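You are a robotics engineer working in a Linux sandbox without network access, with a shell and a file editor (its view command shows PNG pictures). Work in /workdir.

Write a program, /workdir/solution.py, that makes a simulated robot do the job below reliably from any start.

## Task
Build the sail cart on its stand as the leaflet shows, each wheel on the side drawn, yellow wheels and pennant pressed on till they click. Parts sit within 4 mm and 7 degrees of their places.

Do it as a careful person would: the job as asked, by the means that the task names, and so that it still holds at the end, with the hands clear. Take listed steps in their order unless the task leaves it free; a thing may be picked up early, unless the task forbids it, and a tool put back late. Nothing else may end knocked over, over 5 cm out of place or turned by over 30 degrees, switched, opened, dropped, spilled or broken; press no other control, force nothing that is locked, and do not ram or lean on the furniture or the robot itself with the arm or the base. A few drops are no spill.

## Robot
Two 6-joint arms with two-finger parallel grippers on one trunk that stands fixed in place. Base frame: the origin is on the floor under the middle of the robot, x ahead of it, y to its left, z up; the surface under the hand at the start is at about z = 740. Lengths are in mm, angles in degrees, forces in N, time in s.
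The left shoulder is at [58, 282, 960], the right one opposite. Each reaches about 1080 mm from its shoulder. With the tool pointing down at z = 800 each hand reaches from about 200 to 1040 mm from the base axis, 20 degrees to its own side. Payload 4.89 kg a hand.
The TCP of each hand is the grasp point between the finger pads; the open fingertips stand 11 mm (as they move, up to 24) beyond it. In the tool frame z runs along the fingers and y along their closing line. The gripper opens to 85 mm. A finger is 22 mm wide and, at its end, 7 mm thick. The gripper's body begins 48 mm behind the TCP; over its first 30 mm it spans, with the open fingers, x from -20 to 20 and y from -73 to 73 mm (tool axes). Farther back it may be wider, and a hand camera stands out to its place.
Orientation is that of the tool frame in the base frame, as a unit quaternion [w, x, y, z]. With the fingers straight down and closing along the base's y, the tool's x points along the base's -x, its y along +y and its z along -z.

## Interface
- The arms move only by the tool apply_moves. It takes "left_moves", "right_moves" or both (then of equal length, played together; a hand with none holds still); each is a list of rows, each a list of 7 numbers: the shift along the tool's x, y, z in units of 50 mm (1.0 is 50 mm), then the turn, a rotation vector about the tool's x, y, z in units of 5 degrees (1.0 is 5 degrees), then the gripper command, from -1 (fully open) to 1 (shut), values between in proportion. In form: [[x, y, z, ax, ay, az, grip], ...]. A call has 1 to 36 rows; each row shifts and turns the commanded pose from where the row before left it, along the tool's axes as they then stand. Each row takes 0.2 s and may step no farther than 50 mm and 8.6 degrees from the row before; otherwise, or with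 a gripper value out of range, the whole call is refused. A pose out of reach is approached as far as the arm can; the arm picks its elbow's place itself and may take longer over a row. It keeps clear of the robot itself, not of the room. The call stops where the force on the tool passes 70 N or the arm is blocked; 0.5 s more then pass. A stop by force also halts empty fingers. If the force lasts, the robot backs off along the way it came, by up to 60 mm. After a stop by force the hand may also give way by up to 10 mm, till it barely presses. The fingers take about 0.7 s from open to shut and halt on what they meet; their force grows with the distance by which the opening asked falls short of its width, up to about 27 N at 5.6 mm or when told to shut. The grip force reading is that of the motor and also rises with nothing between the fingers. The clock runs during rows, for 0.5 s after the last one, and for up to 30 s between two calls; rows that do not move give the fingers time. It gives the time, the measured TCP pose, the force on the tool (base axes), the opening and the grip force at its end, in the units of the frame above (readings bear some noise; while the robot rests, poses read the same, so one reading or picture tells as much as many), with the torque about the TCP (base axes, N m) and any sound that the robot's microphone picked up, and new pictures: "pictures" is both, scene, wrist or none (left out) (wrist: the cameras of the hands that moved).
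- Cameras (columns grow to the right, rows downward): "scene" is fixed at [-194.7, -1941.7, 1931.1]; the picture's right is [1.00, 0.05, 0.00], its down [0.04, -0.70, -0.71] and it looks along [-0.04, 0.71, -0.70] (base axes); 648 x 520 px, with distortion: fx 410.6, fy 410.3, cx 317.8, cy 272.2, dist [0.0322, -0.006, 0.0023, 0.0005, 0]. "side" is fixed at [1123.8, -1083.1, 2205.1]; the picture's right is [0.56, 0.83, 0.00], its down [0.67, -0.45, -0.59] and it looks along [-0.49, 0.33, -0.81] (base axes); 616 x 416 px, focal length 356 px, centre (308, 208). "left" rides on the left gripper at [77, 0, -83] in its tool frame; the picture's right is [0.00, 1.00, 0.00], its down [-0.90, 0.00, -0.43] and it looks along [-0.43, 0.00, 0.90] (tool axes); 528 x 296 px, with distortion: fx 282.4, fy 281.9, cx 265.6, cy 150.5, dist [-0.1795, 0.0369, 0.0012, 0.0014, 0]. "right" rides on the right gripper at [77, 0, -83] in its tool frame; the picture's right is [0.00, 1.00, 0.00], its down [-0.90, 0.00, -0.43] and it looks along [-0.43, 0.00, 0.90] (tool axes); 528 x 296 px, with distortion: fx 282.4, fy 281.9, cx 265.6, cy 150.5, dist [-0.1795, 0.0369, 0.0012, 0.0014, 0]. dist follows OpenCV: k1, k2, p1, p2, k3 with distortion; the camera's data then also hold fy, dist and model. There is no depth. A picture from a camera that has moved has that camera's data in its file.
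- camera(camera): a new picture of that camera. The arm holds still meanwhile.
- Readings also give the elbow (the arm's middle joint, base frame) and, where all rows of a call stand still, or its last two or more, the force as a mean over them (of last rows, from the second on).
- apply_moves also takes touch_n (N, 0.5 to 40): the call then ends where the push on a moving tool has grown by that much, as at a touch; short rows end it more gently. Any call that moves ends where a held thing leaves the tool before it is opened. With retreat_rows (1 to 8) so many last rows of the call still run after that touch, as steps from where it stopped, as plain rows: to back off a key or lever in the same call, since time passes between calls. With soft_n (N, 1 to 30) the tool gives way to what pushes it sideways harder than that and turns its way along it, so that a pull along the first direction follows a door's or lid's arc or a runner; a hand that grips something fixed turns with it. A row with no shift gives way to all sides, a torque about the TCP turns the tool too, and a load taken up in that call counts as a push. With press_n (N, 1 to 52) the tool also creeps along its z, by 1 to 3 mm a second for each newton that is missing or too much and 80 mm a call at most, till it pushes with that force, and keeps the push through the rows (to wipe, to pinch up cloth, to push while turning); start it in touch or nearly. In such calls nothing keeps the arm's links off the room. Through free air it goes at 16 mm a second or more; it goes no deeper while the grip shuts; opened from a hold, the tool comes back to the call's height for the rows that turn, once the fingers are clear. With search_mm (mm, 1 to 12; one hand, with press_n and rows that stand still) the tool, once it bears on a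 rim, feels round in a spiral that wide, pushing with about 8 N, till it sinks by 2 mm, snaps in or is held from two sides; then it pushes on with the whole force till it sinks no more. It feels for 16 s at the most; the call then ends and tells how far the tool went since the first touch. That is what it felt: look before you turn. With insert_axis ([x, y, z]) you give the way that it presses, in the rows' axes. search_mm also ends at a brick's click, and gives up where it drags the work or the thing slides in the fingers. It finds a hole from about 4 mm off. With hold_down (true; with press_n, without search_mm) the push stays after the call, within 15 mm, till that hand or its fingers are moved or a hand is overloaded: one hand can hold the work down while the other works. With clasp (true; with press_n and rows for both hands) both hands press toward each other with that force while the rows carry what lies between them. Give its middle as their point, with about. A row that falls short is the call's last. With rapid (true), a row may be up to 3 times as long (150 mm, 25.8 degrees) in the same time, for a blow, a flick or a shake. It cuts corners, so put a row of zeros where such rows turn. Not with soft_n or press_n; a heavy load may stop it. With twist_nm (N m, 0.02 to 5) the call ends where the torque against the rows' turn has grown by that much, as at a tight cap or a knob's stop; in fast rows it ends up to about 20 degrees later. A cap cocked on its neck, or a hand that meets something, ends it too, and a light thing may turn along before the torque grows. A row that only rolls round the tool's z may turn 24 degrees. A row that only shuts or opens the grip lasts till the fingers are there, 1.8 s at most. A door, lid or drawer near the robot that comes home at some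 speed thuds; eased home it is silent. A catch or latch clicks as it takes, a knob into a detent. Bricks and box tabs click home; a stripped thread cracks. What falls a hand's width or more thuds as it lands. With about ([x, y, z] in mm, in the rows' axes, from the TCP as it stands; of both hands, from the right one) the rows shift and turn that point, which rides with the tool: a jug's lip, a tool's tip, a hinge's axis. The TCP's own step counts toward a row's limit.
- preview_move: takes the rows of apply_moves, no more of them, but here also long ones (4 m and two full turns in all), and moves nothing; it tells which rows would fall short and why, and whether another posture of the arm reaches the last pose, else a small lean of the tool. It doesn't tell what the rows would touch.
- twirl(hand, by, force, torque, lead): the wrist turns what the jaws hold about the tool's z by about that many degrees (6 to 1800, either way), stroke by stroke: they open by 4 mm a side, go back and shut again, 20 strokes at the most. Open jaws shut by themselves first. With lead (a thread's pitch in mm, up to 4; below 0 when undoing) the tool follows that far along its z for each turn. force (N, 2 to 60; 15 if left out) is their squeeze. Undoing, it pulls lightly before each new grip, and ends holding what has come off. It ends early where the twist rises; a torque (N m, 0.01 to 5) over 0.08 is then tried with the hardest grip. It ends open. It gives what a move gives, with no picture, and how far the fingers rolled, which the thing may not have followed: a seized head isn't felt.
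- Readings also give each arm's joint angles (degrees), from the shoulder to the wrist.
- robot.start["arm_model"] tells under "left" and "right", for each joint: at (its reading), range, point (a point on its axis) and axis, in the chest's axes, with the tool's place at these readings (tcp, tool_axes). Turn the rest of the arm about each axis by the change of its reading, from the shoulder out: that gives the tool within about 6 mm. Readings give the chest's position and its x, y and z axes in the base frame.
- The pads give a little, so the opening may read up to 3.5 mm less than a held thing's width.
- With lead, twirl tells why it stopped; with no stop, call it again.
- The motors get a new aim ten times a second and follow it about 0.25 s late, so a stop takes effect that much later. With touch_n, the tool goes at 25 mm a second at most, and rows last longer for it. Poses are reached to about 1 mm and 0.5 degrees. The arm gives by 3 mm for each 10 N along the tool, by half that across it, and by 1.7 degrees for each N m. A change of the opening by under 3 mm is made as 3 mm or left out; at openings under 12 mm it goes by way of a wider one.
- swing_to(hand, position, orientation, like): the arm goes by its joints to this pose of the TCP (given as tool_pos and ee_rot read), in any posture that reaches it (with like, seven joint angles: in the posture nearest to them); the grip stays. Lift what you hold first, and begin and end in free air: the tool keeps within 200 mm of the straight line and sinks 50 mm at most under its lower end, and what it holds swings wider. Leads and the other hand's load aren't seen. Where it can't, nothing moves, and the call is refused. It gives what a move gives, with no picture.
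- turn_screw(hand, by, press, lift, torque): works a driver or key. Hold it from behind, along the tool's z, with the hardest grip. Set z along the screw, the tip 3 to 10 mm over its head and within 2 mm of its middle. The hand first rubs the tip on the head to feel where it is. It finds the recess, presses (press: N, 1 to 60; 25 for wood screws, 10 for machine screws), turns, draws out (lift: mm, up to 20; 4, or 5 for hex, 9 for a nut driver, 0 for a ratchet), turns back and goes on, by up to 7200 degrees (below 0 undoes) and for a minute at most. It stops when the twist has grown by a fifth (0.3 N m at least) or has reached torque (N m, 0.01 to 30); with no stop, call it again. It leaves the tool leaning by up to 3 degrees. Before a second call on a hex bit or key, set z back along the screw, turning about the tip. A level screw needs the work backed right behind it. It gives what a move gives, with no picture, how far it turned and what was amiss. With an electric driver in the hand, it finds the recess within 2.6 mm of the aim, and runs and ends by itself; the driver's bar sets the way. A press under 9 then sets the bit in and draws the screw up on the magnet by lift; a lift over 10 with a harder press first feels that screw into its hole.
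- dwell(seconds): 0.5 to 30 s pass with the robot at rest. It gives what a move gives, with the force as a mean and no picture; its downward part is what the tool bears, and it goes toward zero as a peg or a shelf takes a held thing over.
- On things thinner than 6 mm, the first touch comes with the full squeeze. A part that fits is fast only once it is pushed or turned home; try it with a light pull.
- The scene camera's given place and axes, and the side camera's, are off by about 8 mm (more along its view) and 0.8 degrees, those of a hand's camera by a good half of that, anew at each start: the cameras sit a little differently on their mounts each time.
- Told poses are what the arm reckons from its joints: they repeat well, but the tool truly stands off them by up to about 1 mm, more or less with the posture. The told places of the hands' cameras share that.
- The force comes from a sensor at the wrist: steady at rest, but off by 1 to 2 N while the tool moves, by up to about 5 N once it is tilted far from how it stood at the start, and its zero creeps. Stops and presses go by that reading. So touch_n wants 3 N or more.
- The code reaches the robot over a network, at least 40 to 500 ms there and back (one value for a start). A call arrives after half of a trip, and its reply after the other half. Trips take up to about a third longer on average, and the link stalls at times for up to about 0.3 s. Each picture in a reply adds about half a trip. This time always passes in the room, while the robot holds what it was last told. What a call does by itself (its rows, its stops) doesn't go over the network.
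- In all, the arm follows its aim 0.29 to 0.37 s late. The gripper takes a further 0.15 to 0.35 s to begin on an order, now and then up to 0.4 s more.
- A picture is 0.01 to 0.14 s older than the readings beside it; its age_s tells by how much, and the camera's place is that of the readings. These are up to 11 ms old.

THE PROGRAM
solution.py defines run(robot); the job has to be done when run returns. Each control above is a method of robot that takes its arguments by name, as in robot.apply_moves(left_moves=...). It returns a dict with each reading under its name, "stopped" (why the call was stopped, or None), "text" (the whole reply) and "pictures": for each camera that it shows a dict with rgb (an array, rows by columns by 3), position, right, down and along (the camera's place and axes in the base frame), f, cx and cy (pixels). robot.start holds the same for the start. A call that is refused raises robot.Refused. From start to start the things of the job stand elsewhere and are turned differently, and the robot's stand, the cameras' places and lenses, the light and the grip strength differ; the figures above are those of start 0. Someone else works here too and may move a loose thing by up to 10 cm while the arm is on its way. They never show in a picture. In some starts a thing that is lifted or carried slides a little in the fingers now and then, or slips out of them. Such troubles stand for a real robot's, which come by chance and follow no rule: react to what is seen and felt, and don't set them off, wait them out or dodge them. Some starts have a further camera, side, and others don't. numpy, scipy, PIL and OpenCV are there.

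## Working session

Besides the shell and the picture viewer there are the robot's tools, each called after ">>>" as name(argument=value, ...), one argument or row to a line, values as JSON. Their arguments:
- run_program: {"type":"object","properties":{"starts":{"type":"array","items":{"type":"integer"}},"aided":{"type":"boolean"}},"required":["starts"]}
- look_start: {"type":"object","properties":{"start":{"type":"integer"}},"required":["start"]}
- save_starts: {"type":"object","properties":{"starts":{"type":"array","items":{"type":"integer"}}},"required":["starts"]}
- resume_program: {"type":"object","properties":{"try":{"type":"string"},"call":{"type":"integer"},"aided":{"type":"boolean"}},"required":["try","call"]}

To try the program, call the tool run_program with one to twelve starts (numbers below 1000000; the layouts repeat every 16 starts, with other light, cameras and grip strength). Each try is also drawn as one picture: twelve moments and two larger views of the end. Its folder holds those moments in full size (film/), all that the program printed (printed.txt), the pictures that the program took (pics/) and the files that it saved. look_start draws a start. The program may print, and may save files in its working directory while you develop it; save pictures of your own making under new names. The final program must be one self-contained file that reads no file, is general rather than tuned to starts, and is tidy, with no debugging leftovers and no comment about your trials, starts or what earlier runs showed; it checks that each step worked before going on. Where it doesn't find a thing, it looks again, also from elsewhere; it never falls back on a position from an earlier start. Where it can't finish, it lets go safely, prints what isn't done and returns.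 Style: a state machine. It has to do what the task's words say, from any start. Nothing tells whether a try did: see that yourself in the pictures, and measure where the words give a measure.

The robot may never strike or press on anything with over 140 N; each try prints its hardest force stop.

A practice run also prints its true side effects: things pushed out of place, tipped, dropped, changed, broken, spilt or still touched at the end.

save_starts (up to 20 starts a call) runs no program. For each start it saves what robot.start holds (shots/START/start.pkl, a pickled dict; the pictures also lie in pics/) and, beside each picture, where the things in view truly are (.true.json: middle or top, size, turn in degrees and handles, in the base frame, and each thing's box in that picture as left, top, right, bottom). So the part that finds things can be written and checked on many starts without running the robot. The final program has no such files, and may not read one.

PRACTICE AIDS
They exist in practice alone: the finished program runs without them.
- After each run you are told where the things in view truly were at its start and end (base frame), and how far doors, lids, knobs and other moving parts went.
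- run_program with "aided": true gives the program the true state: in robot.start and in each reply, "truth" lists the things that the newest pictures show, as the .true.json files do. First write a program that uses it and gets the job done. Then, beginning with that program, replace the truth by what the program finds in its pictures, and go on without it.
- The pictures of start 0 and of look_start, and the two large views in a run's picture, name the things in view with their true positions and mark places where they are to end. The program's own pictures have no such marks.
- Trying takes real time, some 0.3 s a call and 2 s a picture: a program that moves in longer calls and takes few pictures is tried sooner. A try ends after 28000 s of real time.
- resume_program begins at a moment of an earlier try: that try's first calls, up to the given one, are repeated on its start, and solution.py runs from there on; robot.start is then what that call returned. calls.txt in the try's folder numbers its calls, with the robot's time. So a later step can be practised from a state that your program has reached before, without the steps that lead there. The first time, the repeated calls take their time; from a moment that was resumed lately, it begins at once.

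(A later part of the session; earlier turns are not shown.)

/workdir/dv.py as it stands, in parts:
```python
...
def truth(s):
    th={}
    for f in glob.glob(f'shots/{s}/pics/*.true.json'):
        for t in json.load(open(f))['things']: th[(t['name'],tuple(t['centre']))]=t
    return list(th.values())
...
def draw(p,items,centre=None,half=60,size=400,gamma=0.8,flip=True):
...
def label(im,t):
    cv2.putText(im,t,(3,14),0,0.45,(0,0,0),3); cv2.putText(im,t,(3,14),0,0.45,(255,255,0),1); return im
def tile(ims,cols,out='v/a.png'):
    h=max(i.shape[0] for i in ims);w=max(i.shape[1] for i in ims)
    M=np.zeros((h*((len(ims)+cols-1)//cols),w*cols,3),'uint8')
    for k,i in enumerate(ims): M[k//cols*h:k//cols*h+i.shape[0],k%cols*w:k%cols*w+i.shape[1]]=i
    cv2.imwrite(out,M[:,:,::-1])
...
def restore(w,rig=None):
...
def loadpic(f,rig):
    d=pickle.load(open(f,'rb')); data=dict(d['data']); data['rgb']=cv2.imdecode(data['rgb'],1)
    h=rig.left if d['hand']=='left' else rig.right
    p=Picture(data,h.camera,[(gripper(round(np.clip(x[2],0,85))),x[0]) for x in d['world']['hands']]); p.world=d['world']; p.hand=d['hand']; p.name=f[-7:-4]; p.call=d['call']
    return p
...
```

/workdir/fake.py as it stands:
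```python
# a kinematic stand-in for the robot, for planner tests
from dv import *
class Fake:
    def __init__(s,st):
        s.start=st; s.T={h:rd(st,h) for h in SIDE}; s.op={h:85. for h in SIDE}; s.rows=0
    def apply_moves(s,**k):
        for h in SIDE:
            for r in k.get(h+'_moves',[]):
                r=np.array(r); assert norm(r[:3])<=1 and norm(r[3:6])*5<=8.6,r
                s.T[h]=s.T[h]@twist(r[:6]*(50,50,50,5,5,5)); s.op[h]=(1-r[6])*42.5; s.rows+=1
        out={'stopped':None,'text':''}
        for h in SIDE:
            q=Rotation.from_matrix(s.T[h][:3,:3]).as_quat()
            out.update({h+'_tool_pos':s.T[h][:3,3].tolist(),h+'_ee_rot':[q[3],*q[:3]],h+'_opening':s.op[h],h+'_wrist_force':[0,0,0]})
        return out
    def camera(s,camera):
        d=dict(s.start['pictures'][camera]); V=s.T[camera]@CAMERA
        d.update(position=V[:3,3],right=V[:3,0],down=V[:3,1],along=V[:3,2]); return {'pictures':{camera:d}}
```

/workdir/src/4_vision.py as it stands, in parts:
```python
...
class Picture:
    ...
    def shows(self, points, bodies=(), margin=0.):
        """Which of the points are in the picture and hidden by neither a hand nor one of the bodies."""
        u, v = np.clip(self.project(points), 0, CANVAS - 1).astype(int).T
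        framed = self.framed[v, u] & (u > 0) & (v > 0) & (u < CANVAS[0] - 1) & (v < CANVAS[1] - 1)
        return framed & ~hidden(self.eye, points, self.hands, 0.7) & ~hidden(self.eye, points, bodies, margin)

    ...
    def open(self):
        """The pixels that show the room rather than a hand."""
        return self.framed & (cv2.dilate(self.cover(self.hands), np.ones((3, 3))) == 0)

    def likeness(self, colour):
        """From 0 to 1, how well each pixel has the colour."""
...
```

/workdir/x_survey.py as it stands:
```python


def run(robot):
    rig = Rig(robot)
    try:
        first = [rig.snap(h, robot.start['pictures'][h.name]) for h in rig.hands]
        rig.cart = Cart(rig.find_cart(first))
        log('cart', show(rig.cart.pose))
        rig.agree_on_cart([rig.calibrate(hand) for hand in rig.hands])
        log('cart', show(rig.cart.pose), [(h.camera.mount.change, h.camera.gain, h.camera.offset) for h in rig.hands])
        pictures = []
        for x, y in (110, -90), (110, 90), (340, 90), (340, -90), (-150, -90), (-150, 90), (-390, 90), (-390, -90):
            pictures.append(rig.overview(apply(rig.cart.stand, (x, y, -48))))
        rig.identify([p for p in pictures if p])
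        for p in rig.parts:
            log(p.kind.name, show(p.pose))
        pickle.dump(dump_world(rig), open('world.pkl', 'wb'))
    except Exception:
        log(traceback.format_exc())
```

```bash
cd /workdir; for s in 0 2 14; do grep -v -e '  mv' -e ' pic ' -e way_to runs/007_start$s/log.txt; done
```

```text
[0 t0 w5] cart [722.5  45.1 799. ] z[0. 0. 1.] x[ 0. -1.  0.]
[22 t70 w49] cart [724.4  44.8 799. ] z[0. 0. 1.] x[-0. -1.  0.] [(array([-4.6 ,  0.27,  2.44,  0.05,  0.48,  0.05]), array([1.16, 1.18, 1.25]), array([-0.31, -0.07, -0.49])), (array([-1.92, -2.94,  7.04, -0.2 ,  0.35,  0.12]), array([1.14, 1.15, 1.2 ]), array([0.31, 0.07, 0.31]))]
[39 t105 w70] recognise axle 0.88 [690.6 324.9 751. ] z[-0.   -0.01  1.  ] x[ 1.   -0.02  0.  ] (1.0s)
[39 t105 w73] recognise axle 0.84 [751.4 470.2 748.8] z[0.01 0.35 0.94] x[-0.06 -0.94  0.35] (3.1s)
[39 t105 w74] recognise yellow wheel 0.92 [814.7 270.5 750.9] z[-0.02 -0.01  1.  ] x[ 1.   -0.04  0.02] (0.5s)
[39 t105 w74] recognise yellow wheel 0.95 [640.5 430.7 750.9] z[ 0. -0.  1.] x[ 1.   -0.01 -0.  ] (0.5s)
[39 t105 w76] recognise seat 0.92 [ 708.4 -350.3  759.7] z[ 0.01 -0.01  1.  ] x[-0.99  0.13  0.01] (1.5s)
[39 t105 w78] recognise nose 0.97 [ 674.8 -247.6  760.3] z[-0.02 -0.09  1.  ] x[-0.44 -0.89 -0.09] (2.3s)
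[39 t105 w84] recognise pennant 0.75 [ 579.6 -224.9  757.8] z[-1.    0.07 -0.01] x[-0.06 -0.98 -0.18] (5.5s)
[39 t105 w85] recognise bead 0.45 [ 675.9 -349.1  783.6] z[0.98 0.05 0.22] x[-0.21 -0.03  0.98] (1.5s)
[39 t105 w87] recognise bead 0.71 [606.5 309.8 750.7] z[ 0.   -0.01  1.  ] x[ 1.    0.02 -0.  ] (1.6s)
[39 t105 w89] recognise bead 0.51 [573.6  96.1 756.9] z[-0.74 -0.67 -0.02] x[-0.01 -0.01  1.  ] (1.4s)
[39 t105 w90] recognise bead 0.19 [ 818.6 -354.4  788. ] z[ 0.01  0.88 -0.48] x[0.06 0.48 0.87] (1.3s)
[39 t105 w91] recognise bead 0.25 [ 734.4 -369.8  762.7] z[ 0.92  0.4  -0.  ] x[0. 0. 1.] (1.1s)
[39 t105 w91] axle [751.4 470.2 748.8] z[0.01 0.35 0.94] x[-0.06 -0.94  0.35]
[39 t105 w91] axle [690.6 324.9 751. ] z[-0.   -0.01  1.  ] x[ 1.   -0.02  0.  ]
[39 t105 w91] bead None
[39 t105 w91] bead [606.5 309.8 750.7] z[ 0.   -0.01  1.  ] x[ 1.    0.02 -0.  ]
[39 t105 w91] yellow wheel [640.5 430.7 750.9] z[ 0. -0.  1.] x[ 1.   -0.01 -0.  ]
[39 t105 w91] yellow wheel [814.7 270.5 750.9] z[-0.02 -0.01  1.  ] x[ 1.   -0.04  0.02]
[39 t105 w91] seat [ 708.4 -350.3  759.7] z[ 0.01 -0.01  1.  ] x[-0.99  0.13  0.01]
[39 t105 w91] nose [ 674.8 -247.6  760.3] z[-0.02 -0.09  1.  ] x[-0.44 -0.89 -0.09]
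[39 t105 w91] mast [ 824.3 -145.1  751.1] z[0. 0. 1.] x[ 0. -1.  0.]
[39 t105 w91] sail [ 794.4 -265.3  751. ] z[0. 0. 1.] x[-1. -0.  0.]
[39 t105 w91] pennant [ 579.6 -224.9  757.8] z[-1.    0.07 -0.01] x[-0.06 -0.98 -0.18]
[0 t0 w6] cart [770.8  42.5 799. ] z[0. 0. 1.] x[-0.01 -1.    0.  ]
[22 t72 w51] cart [774.7  45.1 799. ] z[0. 0. 1.] x[-0. -1.  0.] [(array([-1.01,  1.96, -8.47, -0.27, -0.07,  0.12]), array([0.98, 0.97, 1.04]), array([-0.18, -0.22, -0.48])), (array([-1.96,  3.64,  7.48, -0.24,  0.59, -0.6 ]), array([0.97, 0.95, 1.  ]), array([0.18, 0.22, 0.7 ]))]
[40 t119 w78] recognise axle 0.88 [779.9 286.4 751.1] z[ 0.   -0.01  1.  ] x[ 1.  0. -0.] (1.6s)
[40 t119 w81] recognise axle 0.85 [601.7 229.8 749.9] z[-0.4  -0.    0.92] x[0.92 0.05 0.4 ] (3.1s)
[40 t119 w82] recognise yellow wheel 0.94 [653.9 396.5 750.7] z[ 0.01 -0.01  1.  ] x[ 1.   -0.   -0.01] (1.1s)
[40 t119 w84] recognise yellow wheel 0.90 [601.7 118.4 749.5] z[-0.38 -0.01  0.93] x[0.92 0.02 0.38] (2.1s)
[40 t119 w85] recognise seat 0.86 [ 614.5 -371.1  753.2] z[-0.07 -0.06  1.  ] x[0.54 0.84 0.09] (1.0s)
[40 t119 w86] recognise nose 0.94 [ 617.4 -245.7  759.3] z[0.01 0.01 1.  ] x[ 0.84 -0.54 -0.01] (1.3s)
[40 t119 w93] recognise pennant 0.82 [ 779.2 -179.1  758.5] z[ 0.39 -0.92 -0.01] x[ 0.91  0.38 -0.17] (6.1s)
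[40 t119 w94] recognise bead 0.17 [ 765.5 -398.4  749.4] z[-0.97  0.23 -0.  ] x[-0. -0.  1.] (1.1s)
[40 t119 w95] recognise bead 0.67 [901.1 286.1 750.5] z[-0.1  -0.16  0.98] x[0.32 0.93 0.19] (0.7s)
[40 t119 w95] recognise bead 0.28 [989.9 220.4 746.1] z[ 0.25 -0.97  0.  ] x[-0.  0.  1.] (0.7s)
[40 t119 w96] recognise bead 0.19 [ 943.1 -110.4  754.5] z[1.   0.01 0.  ] x[-0. -0.  1.] (1.1s)
[40 t119 w97] recognise bead 0.19 [ 880.  -372.2  746.9] z[ 0.4  -0.92  0.  ] x[-0.  0.  1.] (1.0s)
[40 t119 w97] axle [601.7 229.8 749.9] z[-0.4  -0.    0.92] x[0.92 0.05 0.4 ]
[40 t119 w97] axle [779.9 286.4 751.1] z[ 0.   -0.01  1.  ] x[ 1.  0. -0.]
[40 t119 w97] bead None
[40 t119 w97] bead [901.1 286.1 750.5] z[-0.1  -0.16  0.98] x[0.32 0.93 0.19]
[40 t119 w97] yellow wheel [601.7 118.4 749.5] z[-0.38 -0.01  0.93] x[0.92 0.02 0.38]
[40 t119 w97] yellow wheel [653.9 396.5 750.7] z[ 0.01 -0.01  1.  ] x[ 1.   -0.   -0.01]
[40 t119 w97] seat [ 614.5 -371.1  753.2] z[-0.07 -0.06  1.  ] x[0.54 0.84 0.09]
[40 t119 w97] nose [ 617.4 -245.7  759.3] z[0.01 0.01 1.  ] x[ 0.84 -0.54 -0.01]
[40 t119 w97] mast [ 874.6 -144.9  751.2] z[-0.  0.  1.] x[-0.02 -1.    0.  ]
[40 t119 w97] sail [ 844.8 -264.8  750.9] z[-0.  0.  1.] x[-1. -0. -0.]
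[40 t119 w97] pennant [ 779.2 -179.1  758.5] z[ 0.39 -0.92 -0.01] x[ 0.91  0.38 -0.17]
[0 t0 w3] cart [717.5  94.7 799. ] z[0. 0. 1.] x[ 0. -1.  0.]
[22 t71 w50] cart [725.   94.8 799. ] z[0. 0. 1.] x[-0. -1.  0.] [(array([ 0.69,  5.06,  8.08, -0.09, -0.19,  0.4 ]), array([1.  , 0.97, 1.01]), array([ 0.64, -0.49, -0.54])), (array([4.02, 2.7 , 8.83, 0.07, 0.35, 0.44]), array([1.02, 1.  , 1.08]), array([-0.64,  0.49,  1.03]))]
[39 t111 w74] recognise axle 0.84 [559.6  49.1 751. ] z[-0.  0.  1.] x[ 0.99 -0.11  0.  ] (2.1s)
[39 t111 w76] recognise axle 0.86 [592.6 264.9 751.4] z[ 0.01 -0.    1.  ] x[ 1.    0.09 -0.01] (2.0s)
[39 t111 w77] recognise yellow wheel 0.91 [843.7 208.6 750.9] z[-0.01 -0.01  1.  ] x[ 1.   -0.    0.01] (0.9s)
[39 t111 w78] recognise yellow wheel 0.91 [698.4 501.7 750.9] z[-0.   -0.01  1.  ] x[ 1.   -0.02  0.  ] (0.5s)
[39 t111 w79] recognise seat 0.92 [692.8 -99.4 760.3] z[0.   0.01 1.  ] x[-0.36 -0.93  0.01] (1.0s)
[39 t111 w80] recognise nose 0.95 [ 579.8 -161.8  759.8] z[ 0.03 -0.    1.  ] x[-0.19 -0.98  0.  ] (1.6s)
[39 t111 w85] recognise pennant 0.70 [ 837.7 -263.8  757.4] z[0.98 0.18 0.  ] x[ 0.11 -0.6  -0.8 ] (4.3s)
[39 t111 w86] recognise bead 0.30 [ 722.6 -332.   766.8] z[-0.78  0.05  0.63] x[ 0.58 -0.33  0.75] (0.9s)
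[39 t111 w87] recognise bead 0.35 [550.7 -41.6 756.8] z[-1.    0.06  0.01] x[0.01 0.   1.  ] (1.2s)
[39 t111 w88] recognise bead 0.35 [ 873.2 -585.9  702.7] z[ 0.03  0.71 -0.7 ] x[0.08 0.7  0.71] (1.1s)
[39 t111 w90] recognise bead 0.04 [923.6 -77.2 738.4] z[0. 0. 1.] x[ 1. -0. -0.] (1.6s)
[39 t111 w91] recognise bead 0.20 [ 598.2 -320.8  771.6] z[0.08 0.18 0.98] x[-0.11 -0.98  0.19] (0.9s)
[39 t111 w91] axle [592.6 264.9 751.4] z[ 0.01 -0.    1.  ] x[ 1.    0.09 -0.01]
[39 t111 w91] axle [559.6  49.1 751. ] z[-0.  0.  1.] x[ 0.99 -0.11  0.  ]
[39 t111 w91] bead None
[39 t111 w91] bead None
[39 t111 w91] yellow wheel [698.4 501.7 750.9] z[-0.   -0.01  1.  ] x[ 1.   -0.02  0.  ]
[39 t111 w91] yellow wheel [843.7 208.6 750.9] z[-0.01 -0.01  1.  ] x[ 1.   -0.    0.01]
[39 t111 w91] seat [692.8 -99.4 760.3] z[0.   0.01 1.  ] x[-0.36 -0.93  0.01]
[39 t111 w91] nose [ 579.8 -161.8  759.8] z[ 0.03 -0.    1.  ] x[-0.19 -0.98  0.  ]
[39 t111 w91] mast [824.7 -95.  750.3] z[-0. -0.  1.] x[ 0.01 -1.   -0.  ]
[39 t111 w91] sail [ 794.6 -215.1  750.7] z[ 0. -0.  1.] x[-1. -0.  0.]
[39 t111 w91] pennant [ 837.7 -263.8  757.4] z[0.98 0.18 0.  ] x[ 0.11 -0.6  -0.8 ]
```

```bash
cd /workdir; cat > t6.py <<'E'
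from dv import *
import sys
run=sys.argv[1]
rig=restore(pickle.load(open(f'runs/{run}/world.pkl','rb')))
P=[loadpic(f,rig) for f in sorted(glob.glob(f'runs/{run}/p*.pkl'))[12:]]
ims=[]
for p in P[2:8]:
    ims.append(label(draw(p,[],size=660,gamma=1),p.name))
    ims.append(np.ascontiguousarray(np.dstack([p.likeness('white')*255*p.open]*3).astype('uint8')[::-1,::-1]))
tile(ims,2)
E
python3 t6.py 007_start14
```

```text
(no output)
```

View /workdir/v/a.png

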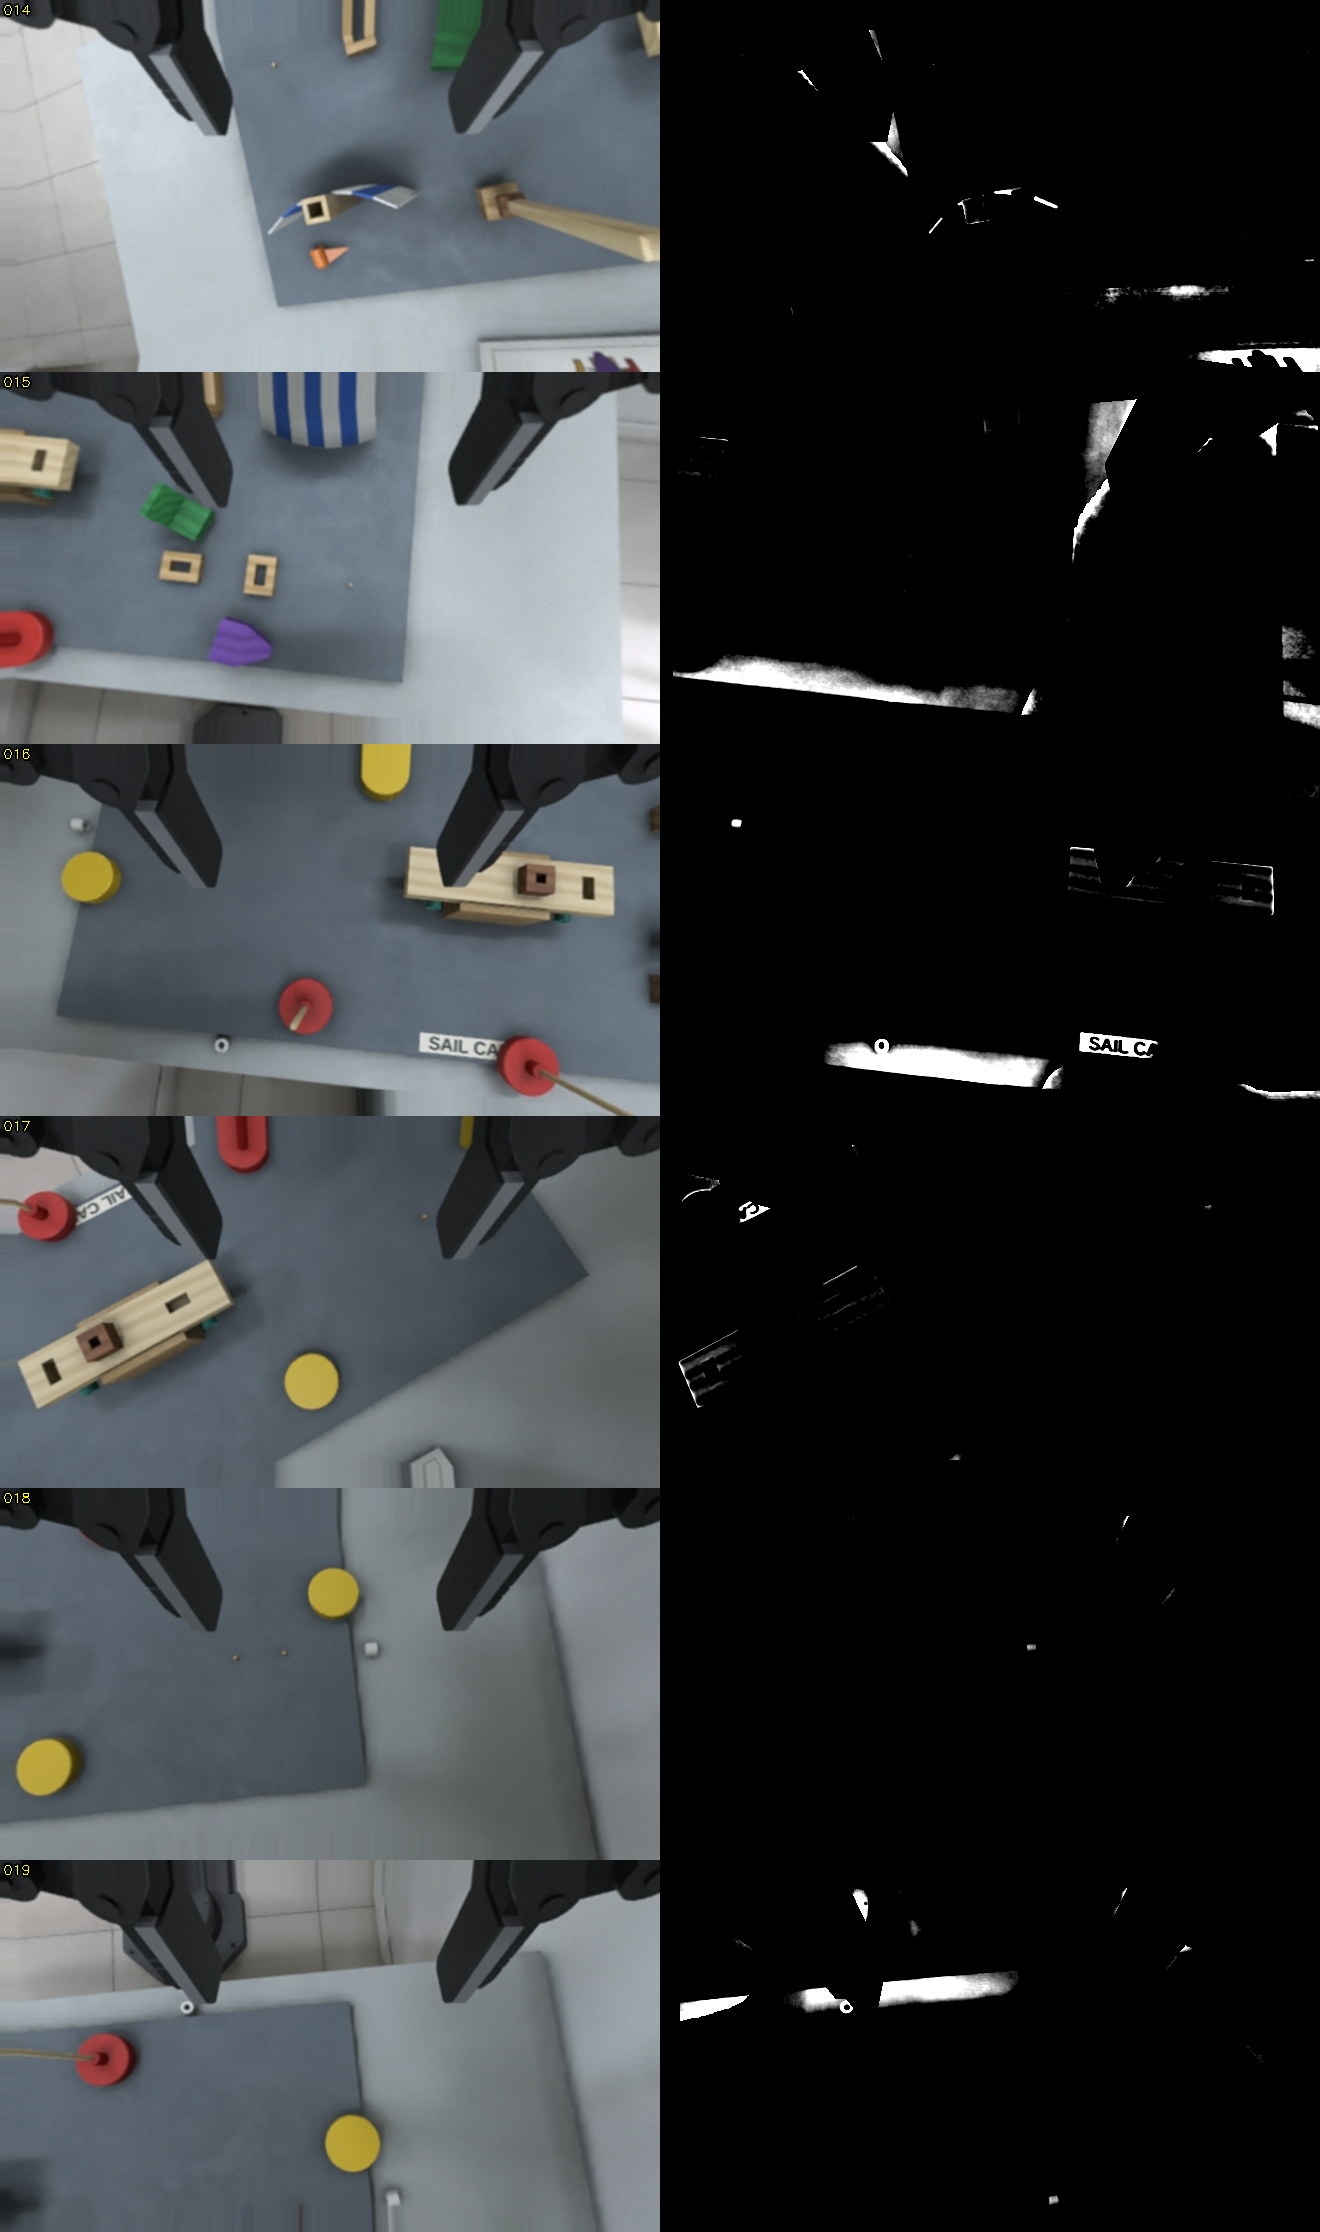

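```bash
cd /workdir; sed -i 's/^        rig.identify(.*$/        pass/' x_survey.py; sh build.sh dev x_survey.py
```

```text
(no output)
```

>>> run_program(
  starts=[1,3,5,7,9,10,12,13,15],
)

```text
start 1: the program ran to its end; ended at 102 s after 40 calls; force stops 0; side effects: none; picture: runs/008_start1/film.png
truly, at the start (base frame, mm): wheel axle middle [568.0, 512.0, 803.0], turned 111.0 degrees; wheel axle middle [739.0, 128.0, 803.0], turned 50.0 degrees; cart mast middle [725.0, -95.0, 840.0], turned -90.0 degrees; striped sail middle [696.0, -215.0, 811.0], turned 180.0 degrees; cart seat middle [506.0, -68.0, 774.0], turned 16.0 degrees; cart nose middle [552.0, -228.0, 764.0], turned 12.0 degrees; cart wheel middle [782.0, 465.0, 757.0], turned -88.0 degrees; cart wheel middle [490.0, 255.0, 757.0], turned 63.0 degrees; mast pennant middle [491.0, -166.0, 756.0], turned 51.0 degrees; cart chassis middle [625.0, 95.0, 793.0], turned -90.0 degrees; sail cart board middle [625.0, 95.0, 766.0], turned -90.0 degrees
truly, at the end (base frame, mm): wheel axle middle [568.0, 512.0, 803.0], turned 111.0 degrees; axle bead middle [497.0, 335.0, 757.0], turned -156.0 degrees; wheel axle middle [739.0, 128.0, 803.0], turned 50.0 degrees; axle bead middle [460.0, 316.0, 757.0], turned 155.0 degrees; cart mast middle [725.0, -95.0, 840.0], turned -90.0 degrees; striped sail middle [696.0, -215.0, 811.0], turned 180.0 degrees; cart seat middle [506.0, -68.0, 774.0], turned 16.0 degrees; cart nose middle [552.0, -228.0, 764.0], turned 12.0 degrees; cart wheel middle [782.0, 465.0, 757.0], turned -88.0 degrees; cart wheel middle [490.0, 255.0, 757.0], turned 63.0 degrees; mast pennant middle [491.0, -166.0, 756.0], turned 51.0 degrees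; cart chassis middle [625.0, 95.0, 793.0], turned -90.0 degrees; sail cart board middle [625.0, 95.0, 766.0], turned -90.0 degrees

start 3: the program ran to its end; ended at 104 s after 39 calls; force stops 0; side effects: none; picture: runs/008_start3/film.png
truly, at the start (base frame, mm): wheel axle middle [481.0, 374.0, 797.0], turned -32.0 degrees; axle bead middle [655.0, 261.0, 757.0], turned 84.0 degrees; wheel axle middle [522.0, -11.0, 803.0], turned -18.0 degrees; axle bead middle [861.0, 326.0, 746.0], turned 0.0 degrees; cart mast middle [775.0, -95.0, 840.0], turned -90.0 degrees; striped sail middle [746.0, -215.0, 811.0], turned 180.0 degrees; cart seat middle [767.0, -36.0, 774.0], turned -31.0 degrees; cart nose middle [666.0, -148.0, 764.0], turned -173.0 degrees; cart wheel middle [779.0, 242.0, 757.0], turned 147.0 degrees; cart wheel middle [767.0, 89.0, 757.0], turned -35.0 degrees; mast pennant middle [659.0, -270.0, 756.0], turned 45.0 degrees; cart chassis middle [675.0, 95.0, 793.0], turned -90.0 degrees; sail cart board middle [675.0, 95.0, 766.0], turned -90.0 degrees
truly, at the end (base frame, mm): wheel axle middle [481.0, 374.0, 797.0], turned -32.0 degrees; axle bead middle [655.0, 261.0, 757.0], turned 84.0 degrees; wheel axle middle [522.0, -11.0, 803.0], turned -18.0 degrees; cart mast middle [775.0, -95.0, 840.0], turned -90.0 degrees; striped sail middle [746.0, -215.0, 811.0], turned 180.0 degrees; cart seat middle [767.0, -36.0, 774.0], turned -31.0 degrees; cart nose middle [666.0, -148.0, 764.0], turned -173.0 degrees; cart wheel middle [779.0, 242.0, 757.0], turned 147.0 degrees; cart wheel middle [767.0, 89.0, 757.0], turned -35.0 degrees; cart chassis middle [675.0, 95.0, 793.0], turned -90.0 degrees; sail cart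 board middle [675.0, 95.0, 766.0], turned -90.0 degrees

start 5: the program ran to its end; ended at 102 s after 39 calls; force stops 0; side effects: none; picture: runs/008_start5/film.png
truly, at the start (base frame, mm): wheel axle middle [532.0, 322.0, 797.0], turned -117.0 degrees; axle bead middle [888.0, 275.0, 757.0], turned 99.0 degrees; wheel axle middle [772.0, 237.0, 803.0], turned 123.0 degrees; axle bead middle [690.0, 218.0, 757.0], turned 64.0 degrees; cart mast middle [825.0, -145.0, 840.0], turned -90.0 degrees; striped sail middle [796.0, -265.0, 811.0], turned 180.0 degrees; cart seat middle [559.0, 21.0, 774.0], turned -34.0 degrees; cart nose middle [844.0, -265.0, 764.0], turned 88.0 degrees; cart wheel middle [831.0, 29.0, 757.0], turned -173.0 degrees; cart wheel middle [863.0, 407.0, 757.0], turned 73.0 degrees; mast pennant middle [606.0, -310.0, 756.0], turned -34.0 degrees; cart chassis middle [725.0, 45.0, 793.0], turned -90.0 degrees; sail cart board middle [725.0, 45.0, 766.0], turned -90.0 degrees
truly, at the end (base frame, mm): wheel axle middle [532.0, 322.0, 797.0], turned -117.0 degrees; wheel axle middle [772.0, 237.0, 803.0], turned 123.0 degrees; axle bead middle [690.0, 218.0, 757.0], turned 64.0 degrees; cart mast middle [825.0, -145.0, 840.0], turned -90.0 degrees; striped sail middle [796.0, -265.0, 811.0], turned 180.0 degrees; cart seat middle [559.0, 21.0, 774.0], turned -34.0 degrees; cart nose middle [844.0, -265.0, 764.0], turned 88.0 degrees; cart wheel middle [831.0, 29.0, 757.0], turned -173.0 degrees; cart wheel middle [863.0, 407.0, 757.0], turned 73.0 degrees; mast pennant middle [606.0, -310.0, 756.0], turned -34.0 degrees; cart chassis middle [725.0, 45.0, 793.0], turned -90.0 degrees

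start 7: the program ran to its end; ended at 99 s after 39 calls; force stops 0; side effects: none; picture: runs/008_start7/film.png
truly, at the start (base frame, mm): wheel axle middle [763.0, 116.0, 803.0], turned 35.0 degrees; axle bead middle [734.0, 444.0, 746.0], turned -149.0 degrees; wheel axle middle [548.0, 8.0, 803.0], turned 38.0 degrees; axle bead middle [595.0, 250.0, 757.0], turned -79.0 degrees; cart mast middle [775.0, -195.0, 840.0], turned -90.0 degrees; striped sail middle [746.0, -315.0, 811.0], turned 180.0 degrees; cart seat middle [512.0, -351.0, 774.0], turned -17.0 degrees; cart nose middle [563.0, -263.0, 765.0], turned -29.0 degrees; cart wheel middle [607.0, 372.0, 757.0], turned -105.0 degrees; cart wheel middle [531.0, 334.0, 757.0], turned 14.0 degrees; mast pennant middle [672.0, -277.0, 756.0], turned 41.0 degrees; cart chassis middle [675.0, -5.0, 793.0], turned -90.0 degrees; sail cart board middle [675.0, -5.0, 766.0], turned -90.0 degrees
truly, at the end (base frame, mm): wheel axle middle [763.0, 116.0, 803.0], turned 35.0 degrees; axle bead middle [734.0, 444.0, 746.0], turned -149.0 degrees; wheel axle middle [548.0, 8.0, 803.0], turned 38.0 degrees; axle bead middle [595.0, 250.0, 757.0], turned -79.0 degrees; cart mast middle [775.0, -195.0, 840.0], turned -90.0 degrees; striped sail middle [746.0, -315.0, 811.0], turned 180.0 degrees; cart seat middle [512.0, -351.0, 774.0], turned -17.0 degrees; cart nose middle [563.0, -263.0, 765.0], turned -29.0 degrees; cart wheel middle [607.0, 372.0, 757.0], turned -105.0 degrees; cart wheel middle [531.0, 334.0, 757.0], turned 14.0 degrees; mast pennant middle [672.0, -277.0, 756.0], turned 41.0 degrees; cart chassis middle [675.0, -5.0, 793.0], turned -90.0 degrees; sail cart board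 middle [675.0, -5.0, 766.0], turned -90.0 degrees

start 9: the program ran to its end; ended at 102 s after 39 calls; force stops 0; side effects: none; picture: runs/008_start9/film.png
truly, at the start (base frame, mm): wheel axle middle [531.0, 134.0, 797.0], turned -87.0 degrees; axle bead middle [869.0, 167.0, 757.0], turned -94.0 degrees; wheel axle middle [614.0, -9.0, 803.0], turned 37.0 degrees; axle bead middle [836.0, 231.0, 757.0], turned -179.0 degrees; cart mast middle [825.0, -95.0, 840.0], turned -90.0 degrees; striped sail middle [796.0, -215.0, 811.0], turned 180.0 degrees; cart seat middle [829.0, 105.0, 774.0], turned 93.0 degrees; cart nose middle [671.0, -201.0, 765.0], turned -152.0 degrees; cart wheel middle [653.0, 480.0, 757.0], turned 45.0 degrees; cart wheel middle [755.0, 291.0, 757.0], turned 157.0 degrees; mast pennant middle [867.0, -244.0, 756.0], turned 91.0 degrees; cart chassis middle [725.0, 95.0, 793.0], turned -90.0 degrees; sail cart board middle [725.0, 95.0, 766.0], turned -90.0 degrees
truly, at the end (base frame, mm): wheel axle middle [531.0, 134.0, 797.0], turned -87.0 degrees; axle bead middle [869.0, 167.0, 757.0], turned -94.0 degrees; wheel axle middle [614.0, -9.0, 803.0], turned 37.0 degrees; cart mast middle [825.0, -95.0, 840.0], turned -90.0 degrees; striped sail middle [796.0, -215.0, 811.0], turned 180.0 degrees; cart seat middle [829.0, 105.0, 774.0], turned 93.0 degrees; cart nose middle [671.0, -201.0, 765.0], turned -152.0 degrees; cart wheel middle [653.0, 480.0, 757.0], turned 45.0 degrees; cart wheel middle [755.0, 291.0, 757.0], turned 157.0 degrees; mast pennant middle [867.0, -244.0, 756.0], turned 91.0 degrees; cart chassis middle [725.0, 95.0, 793.0], turned -90.0 degrees

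start 10: the program ran to its end; ended at 125 s after 41 calls; force stops 0; side effects: none; picture: runs/008_start10/film.png
truly, at the start (base frame, mm): wheel axle middle [764.0, 517.0, 803.0], turned 76.0 degrees; axle bead middle [766.0, 399.0, 757.0], turned -59.0 degrees; wheel axle middle [879.0, 477.0, 803.0], turned 70.0 degrees; axle bead middle [839.0, 383.0, 757.0], turned -168.0 degrees; cart mast middle [875.0, -45.0, 840.0], turned -90.0 degrees; striped sail middle [846.0, -165.0, 811.0], turned 180.0 degrees; cart seat middle [655.0, -19.0, 774.0], turned -100.0 degrees; cart nose middle [650.0, -157.0, 764.0], turned -99.0 degrees; cart wheel middle [822.0, 312.0, 757.0], turned 157.0 degrees; cart wheel middle [845.0, 170.0, 757.0], turned -109.0 degrees; mast pennant middle [660.0, -211.0, 756.0], turned 18.0 degrees; cart chassis middle [775.0, 145.0, 793.0], turned -90.0 degrees
truly, at the end (base frame, mm): wheel axle middle [764.0, 517.0, 803.0], turned 76.0 degrees; axle bead middle [766.0, 399.0, 757.0], turned -59.0 degrees; wheel axle middle [879.0, 477.0, 803.0], turned 70.0 degrees; cart mast middle [875.0, -45.0, 840.0], turned -90.0 degrees; striped sail middle [846.0, -165.0, 811.0], turned 180.0 degrees; cart seat middle [655.0, -19.0, 774.0], turned -100.0 degrees; cart nose middle [650.0, -157.0, 764.0], turned -99.0 degrees; cart wheel middle [822.0, 312.0, 757.0], turned 157.0 degrees; cart wheel middle [845.0, 170.0, 757.0], turned -109.0 degrees; mast pennant middle [660.0, -211.0, 756.0], turned 18.0 degrees; cart chassis middle [775.0, 145.0, 793.0], turned -90.0 degrees

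start 12: the program ran to its end; ended at 119 s after 39 calls; force stops 0; side effects: none; picture: runs/008_start12/film.png
truly, at the start (base frame, mm): wheel axle middle [697.0, 192.0, 803.0], turned -174.0 degrees; axle bead middle [731.0, 444.0, 757.0], turned -26.0 degrees; wheel axle middle [545.0, 167.0, 803.0], turned -60.0 degrees; axle bead middle [742.0, 405.0, 757.0], turned 36.0 degrees; cart mast middle [775.0, -145.0, 840.0], turned -90.0 degrees; striped sail middle [746.0, -265.0, 811.0], turned -180.0 degrees; cart seat middle [571.0, -109.0, 775.0], turned -73.0 degrees; cart nose middle [542.0, -319.0, 764.0], turned 177.0 degrees; cart wheel middle [540.0, 321.0, 757.0], turned -150.0 degrees; cart wheel middle [816.0, 196.0, 757.0], turned 178.0 degrees; mast pennant middle [813.0, -222.0, 756.0], turned -119.0 degrees; cart chassis middle [675.0, 45.0, 793.0], turned -90.0 degrees; sail cart board middle [675.0, 45.0, 766.0], turned -90.0 degrees
truly, at the end (base frame, mm): wheel axle middle [697.0, 192.0, 803.0], turned -174.0 degrees; axle bead middle [731.0, 444.0, 757.0], turned -26.0 degrees; wheel axle middle [545.0, 167.0, 803.0], turned -60.0 degrees; axle bead middle [742.0, 405.0, 757.0], turned 36.0 degrees; cart mast middle [775.0, -145.0, 840.0], turned -90.0 degrees; striped sail middle [746.0, -265.0, 811.0], turned -180.0 degrees; cart seat middle [571.0, -109.0, 775.0], turned -73.0 degrees; cart nose middle [542.0, -319.0, 764.0], turned 177.0 degrees; cart wheel middle [540.0, 321.0, 757.0], turned -150.0 degrees; cart wheel middle [816.0, 196.0, 757.0], turned 178.0 degrees; cart chassis middle [675.0, 45.0, 793.0], turned -90.0 degrees; sail cart board middle [675.0, 45.0, 766.0], turned -90.0 degrees

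start 13: the program ran to its end; ended at 125 s after 40 calls; force stops 0; side effects: none; picture: runs/008_start13/film.png
truly, at the start (base frame, mm): wheel axle middle [762.0, 242.0, 803.0], turned -8.0 degrees; axle bead middle [668.0, 405.0, 757.0], turned 61.0 degrees; wheel axle middle [824.0, 128.0, 803.0], turned -28.0 degrees; axle bead middle [738.0, 145.0, 757.0], turned -116.0 degrees; cart mast middle [825.0, -145.0, 840.0], turned -90.0 degrees; striped sail middle [796.0, -265.0, 811.0], turned 180.0 degrees; cart seat middle [729.0, -137.0, 774.0], turned 130.0 degrees; cart nose middle [637.0, -287.0, 764.0], turned 55.0 degrees; cart wheel middle [689.0, 321.0, 757.0], turned 8.0 degrees; cart wheel middle [592.0, 101.0, 757.0], turned 98.0 degrees; mast pennant middle [560.0, -171.0, 755.0], turned -112.0 degrees; cart chassis middle [725.0, 45.0, 793.0], turned -90.0 degrees; sail cart board middle [725.0, 45.0, 766.0], turned -90.0 degrees; windmill kit board middle [795.0, -245.0, 640.0], turned -90.0 degrees
truly, at the end (base frame, mm): wheel axle middle [762.0, 242.0, 803.0], turned -8.0 degrees; axle bead middle [668.0, 405.0, 757.0], turned 61.0 degrees; wheel axle middle [824.0, 128.0, 803.0], turned -28.0 degrees; axle bead middle [738.0, 145.0, 757.0], turned -116.0 degrees; cart mast middle [825.0, -145.0, 840.0], turned -90.0 degrees; striped sail middle [796.0, -265.0, 811.0], turned 180.0 degrees; cart seat middle [729.0, -137.0, 774.0], turned 130.0 degrees; cart nose middle [637.0, -287.0, 764.0], turned 55.0 degrees; cart wheel middle [689.0, 321.0, 757.0], turned 8.0 degrees; cart wheel middle [592.0, 101.0, 757.0], turned 98.0 degrees; mast pennant middle [560.0, -171.0, 755.0], turned -112.0 degrees;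 cart chassis middle [725.0, 45.0, 793.0], turned -90.0 degrees
truly, parts that move: brown mailer front wall turns from 90 (shut) to 0 (open) degrees: 0 at the start, 0 to 0 on the way, 0 at the end

start 15: the program ran to its end; ended at 105 s after 40 calls; force stops 0; side effects: none; picture: runs/008_start15/film.png
truly, at the start (base frame, mm): wheel axle middle [707.0, 152.0, 803.0], turned 110.0 degrees; axle bead middle [422.0, 379.0, 757.0], turned -30.0 degrees; wheel axle middle [652.0, -26.0, 803.0], turned -22.0 degrees; axle bead middle [560.0, 200.0, 757.0], turned 150.0 degrees; cart mast middle [675.0, -145.0, 840.0], turned -90.0 degrees; striped sail middle [646.0, -265.0, 811.0], turned 180.0 degrees; cart seat middle [379.0, -301.0, 765.0], turned 152.0 degrees; cart nose middle [585.0, -297.0, 764.0], turned -70.0 degrees; cart wheel middle [512.0, 435.0, 757.0], turned -39.0 degrees; cart wheel middle [646.0, 420.0, 757.0], turned 151.0 degrees; mast pennant middle [735.0, -198.0, 755.0], turned -11.0 degrees; cart chassis middle [575.0, 45.0, 793.0], turned -90.0 degrees; sail cart board middle [575.0, 45.0, 766.0], turned -90.0 degrees; sail cart leaflet middle [886.0, 76.0, 873.0], turned -93.0 degrees
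truly, at the end (base frame, mm): wheel axle middle [707.0, 152.0, 803.0], turned 110.0 degrees; axle bead middle [422.0, 379.0, 757.0], turned -30.0 degrees; wheel axle middle [652.0, -26.0, 803.0], turned -22.0 degrees; axle bead middle [560.0, 200.0, 757.0], turned 150.0 degrees; cart mast middle [675.0, -145.0, 840.0], turned -90.0 degrees; striped sail middle [646.0, -265.0, 811.0], turned 180.0 degrees; cart seat middle [379.0, -301.0, 765.0], turned 152.0 degrees; cart nose middle [585.0, -297.0, 764.0], turned -70.0 degrees; cart wheel middle [512.0, 435.0, 757.0], turned -39.0 degrees; cart wheel middle [646.0, 420.0, 757.0], turned 151.0 degrees; mast pennant middle [735.0, -198.0, 755.0], turned -11.0 degrees; cart chassis middle [575.0, 45.0, 793.0], turned -90.0 degrees; sail cart board middle [575.0, 45.0, 766.0], turned -90.0 degrees
```

```bash
cd /workdir; cat >> dv.py <<'E'
SURVEYS={int(d.split('start')[1]):d for d in sorted(glob.glob('runs/00[78]_start*'))}
EXTRA={1:[('axle bead',(497,335,757)),('axle bead',(460,316,757))],14:[('mast pennant',(846,-249,756))]}
def truths(s): return [(t['name'],tuple(t['centre'])) for t in truth(s)]+EXTRA.get(s,[])
def survey(s):
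    rig=restore(pickle.load(open(f'{SURVEYS[s]}/world.pkl','rb')))
    for p in rig.parts: p.place=None
    return rig,[loadpic(f,rig) for f in sorted(glob.glob(f'{SURVEYS[s]}/p*.pkl'))[12:]]
E
cat > t6.py <<'E'
from dv import *
ims=[]
for s in sorted(SURVEYS):
    rig,P=survey(s)
    for n,c in truths(s):
        if n=='axle bead':
            c=np.array(c,float)
            Q=[p for p in P if p.shows(c[None])[0]]
            for p in (Q+[None]*4)[:4]:
                ims.append(label(draw(p,[],c,22,132,1),f'{s} {p.name}') if p else np.zeros((132,132,3),'uint8'))
tile(ims,12)
E
python3 t6.py
```

```text
(no output)
```

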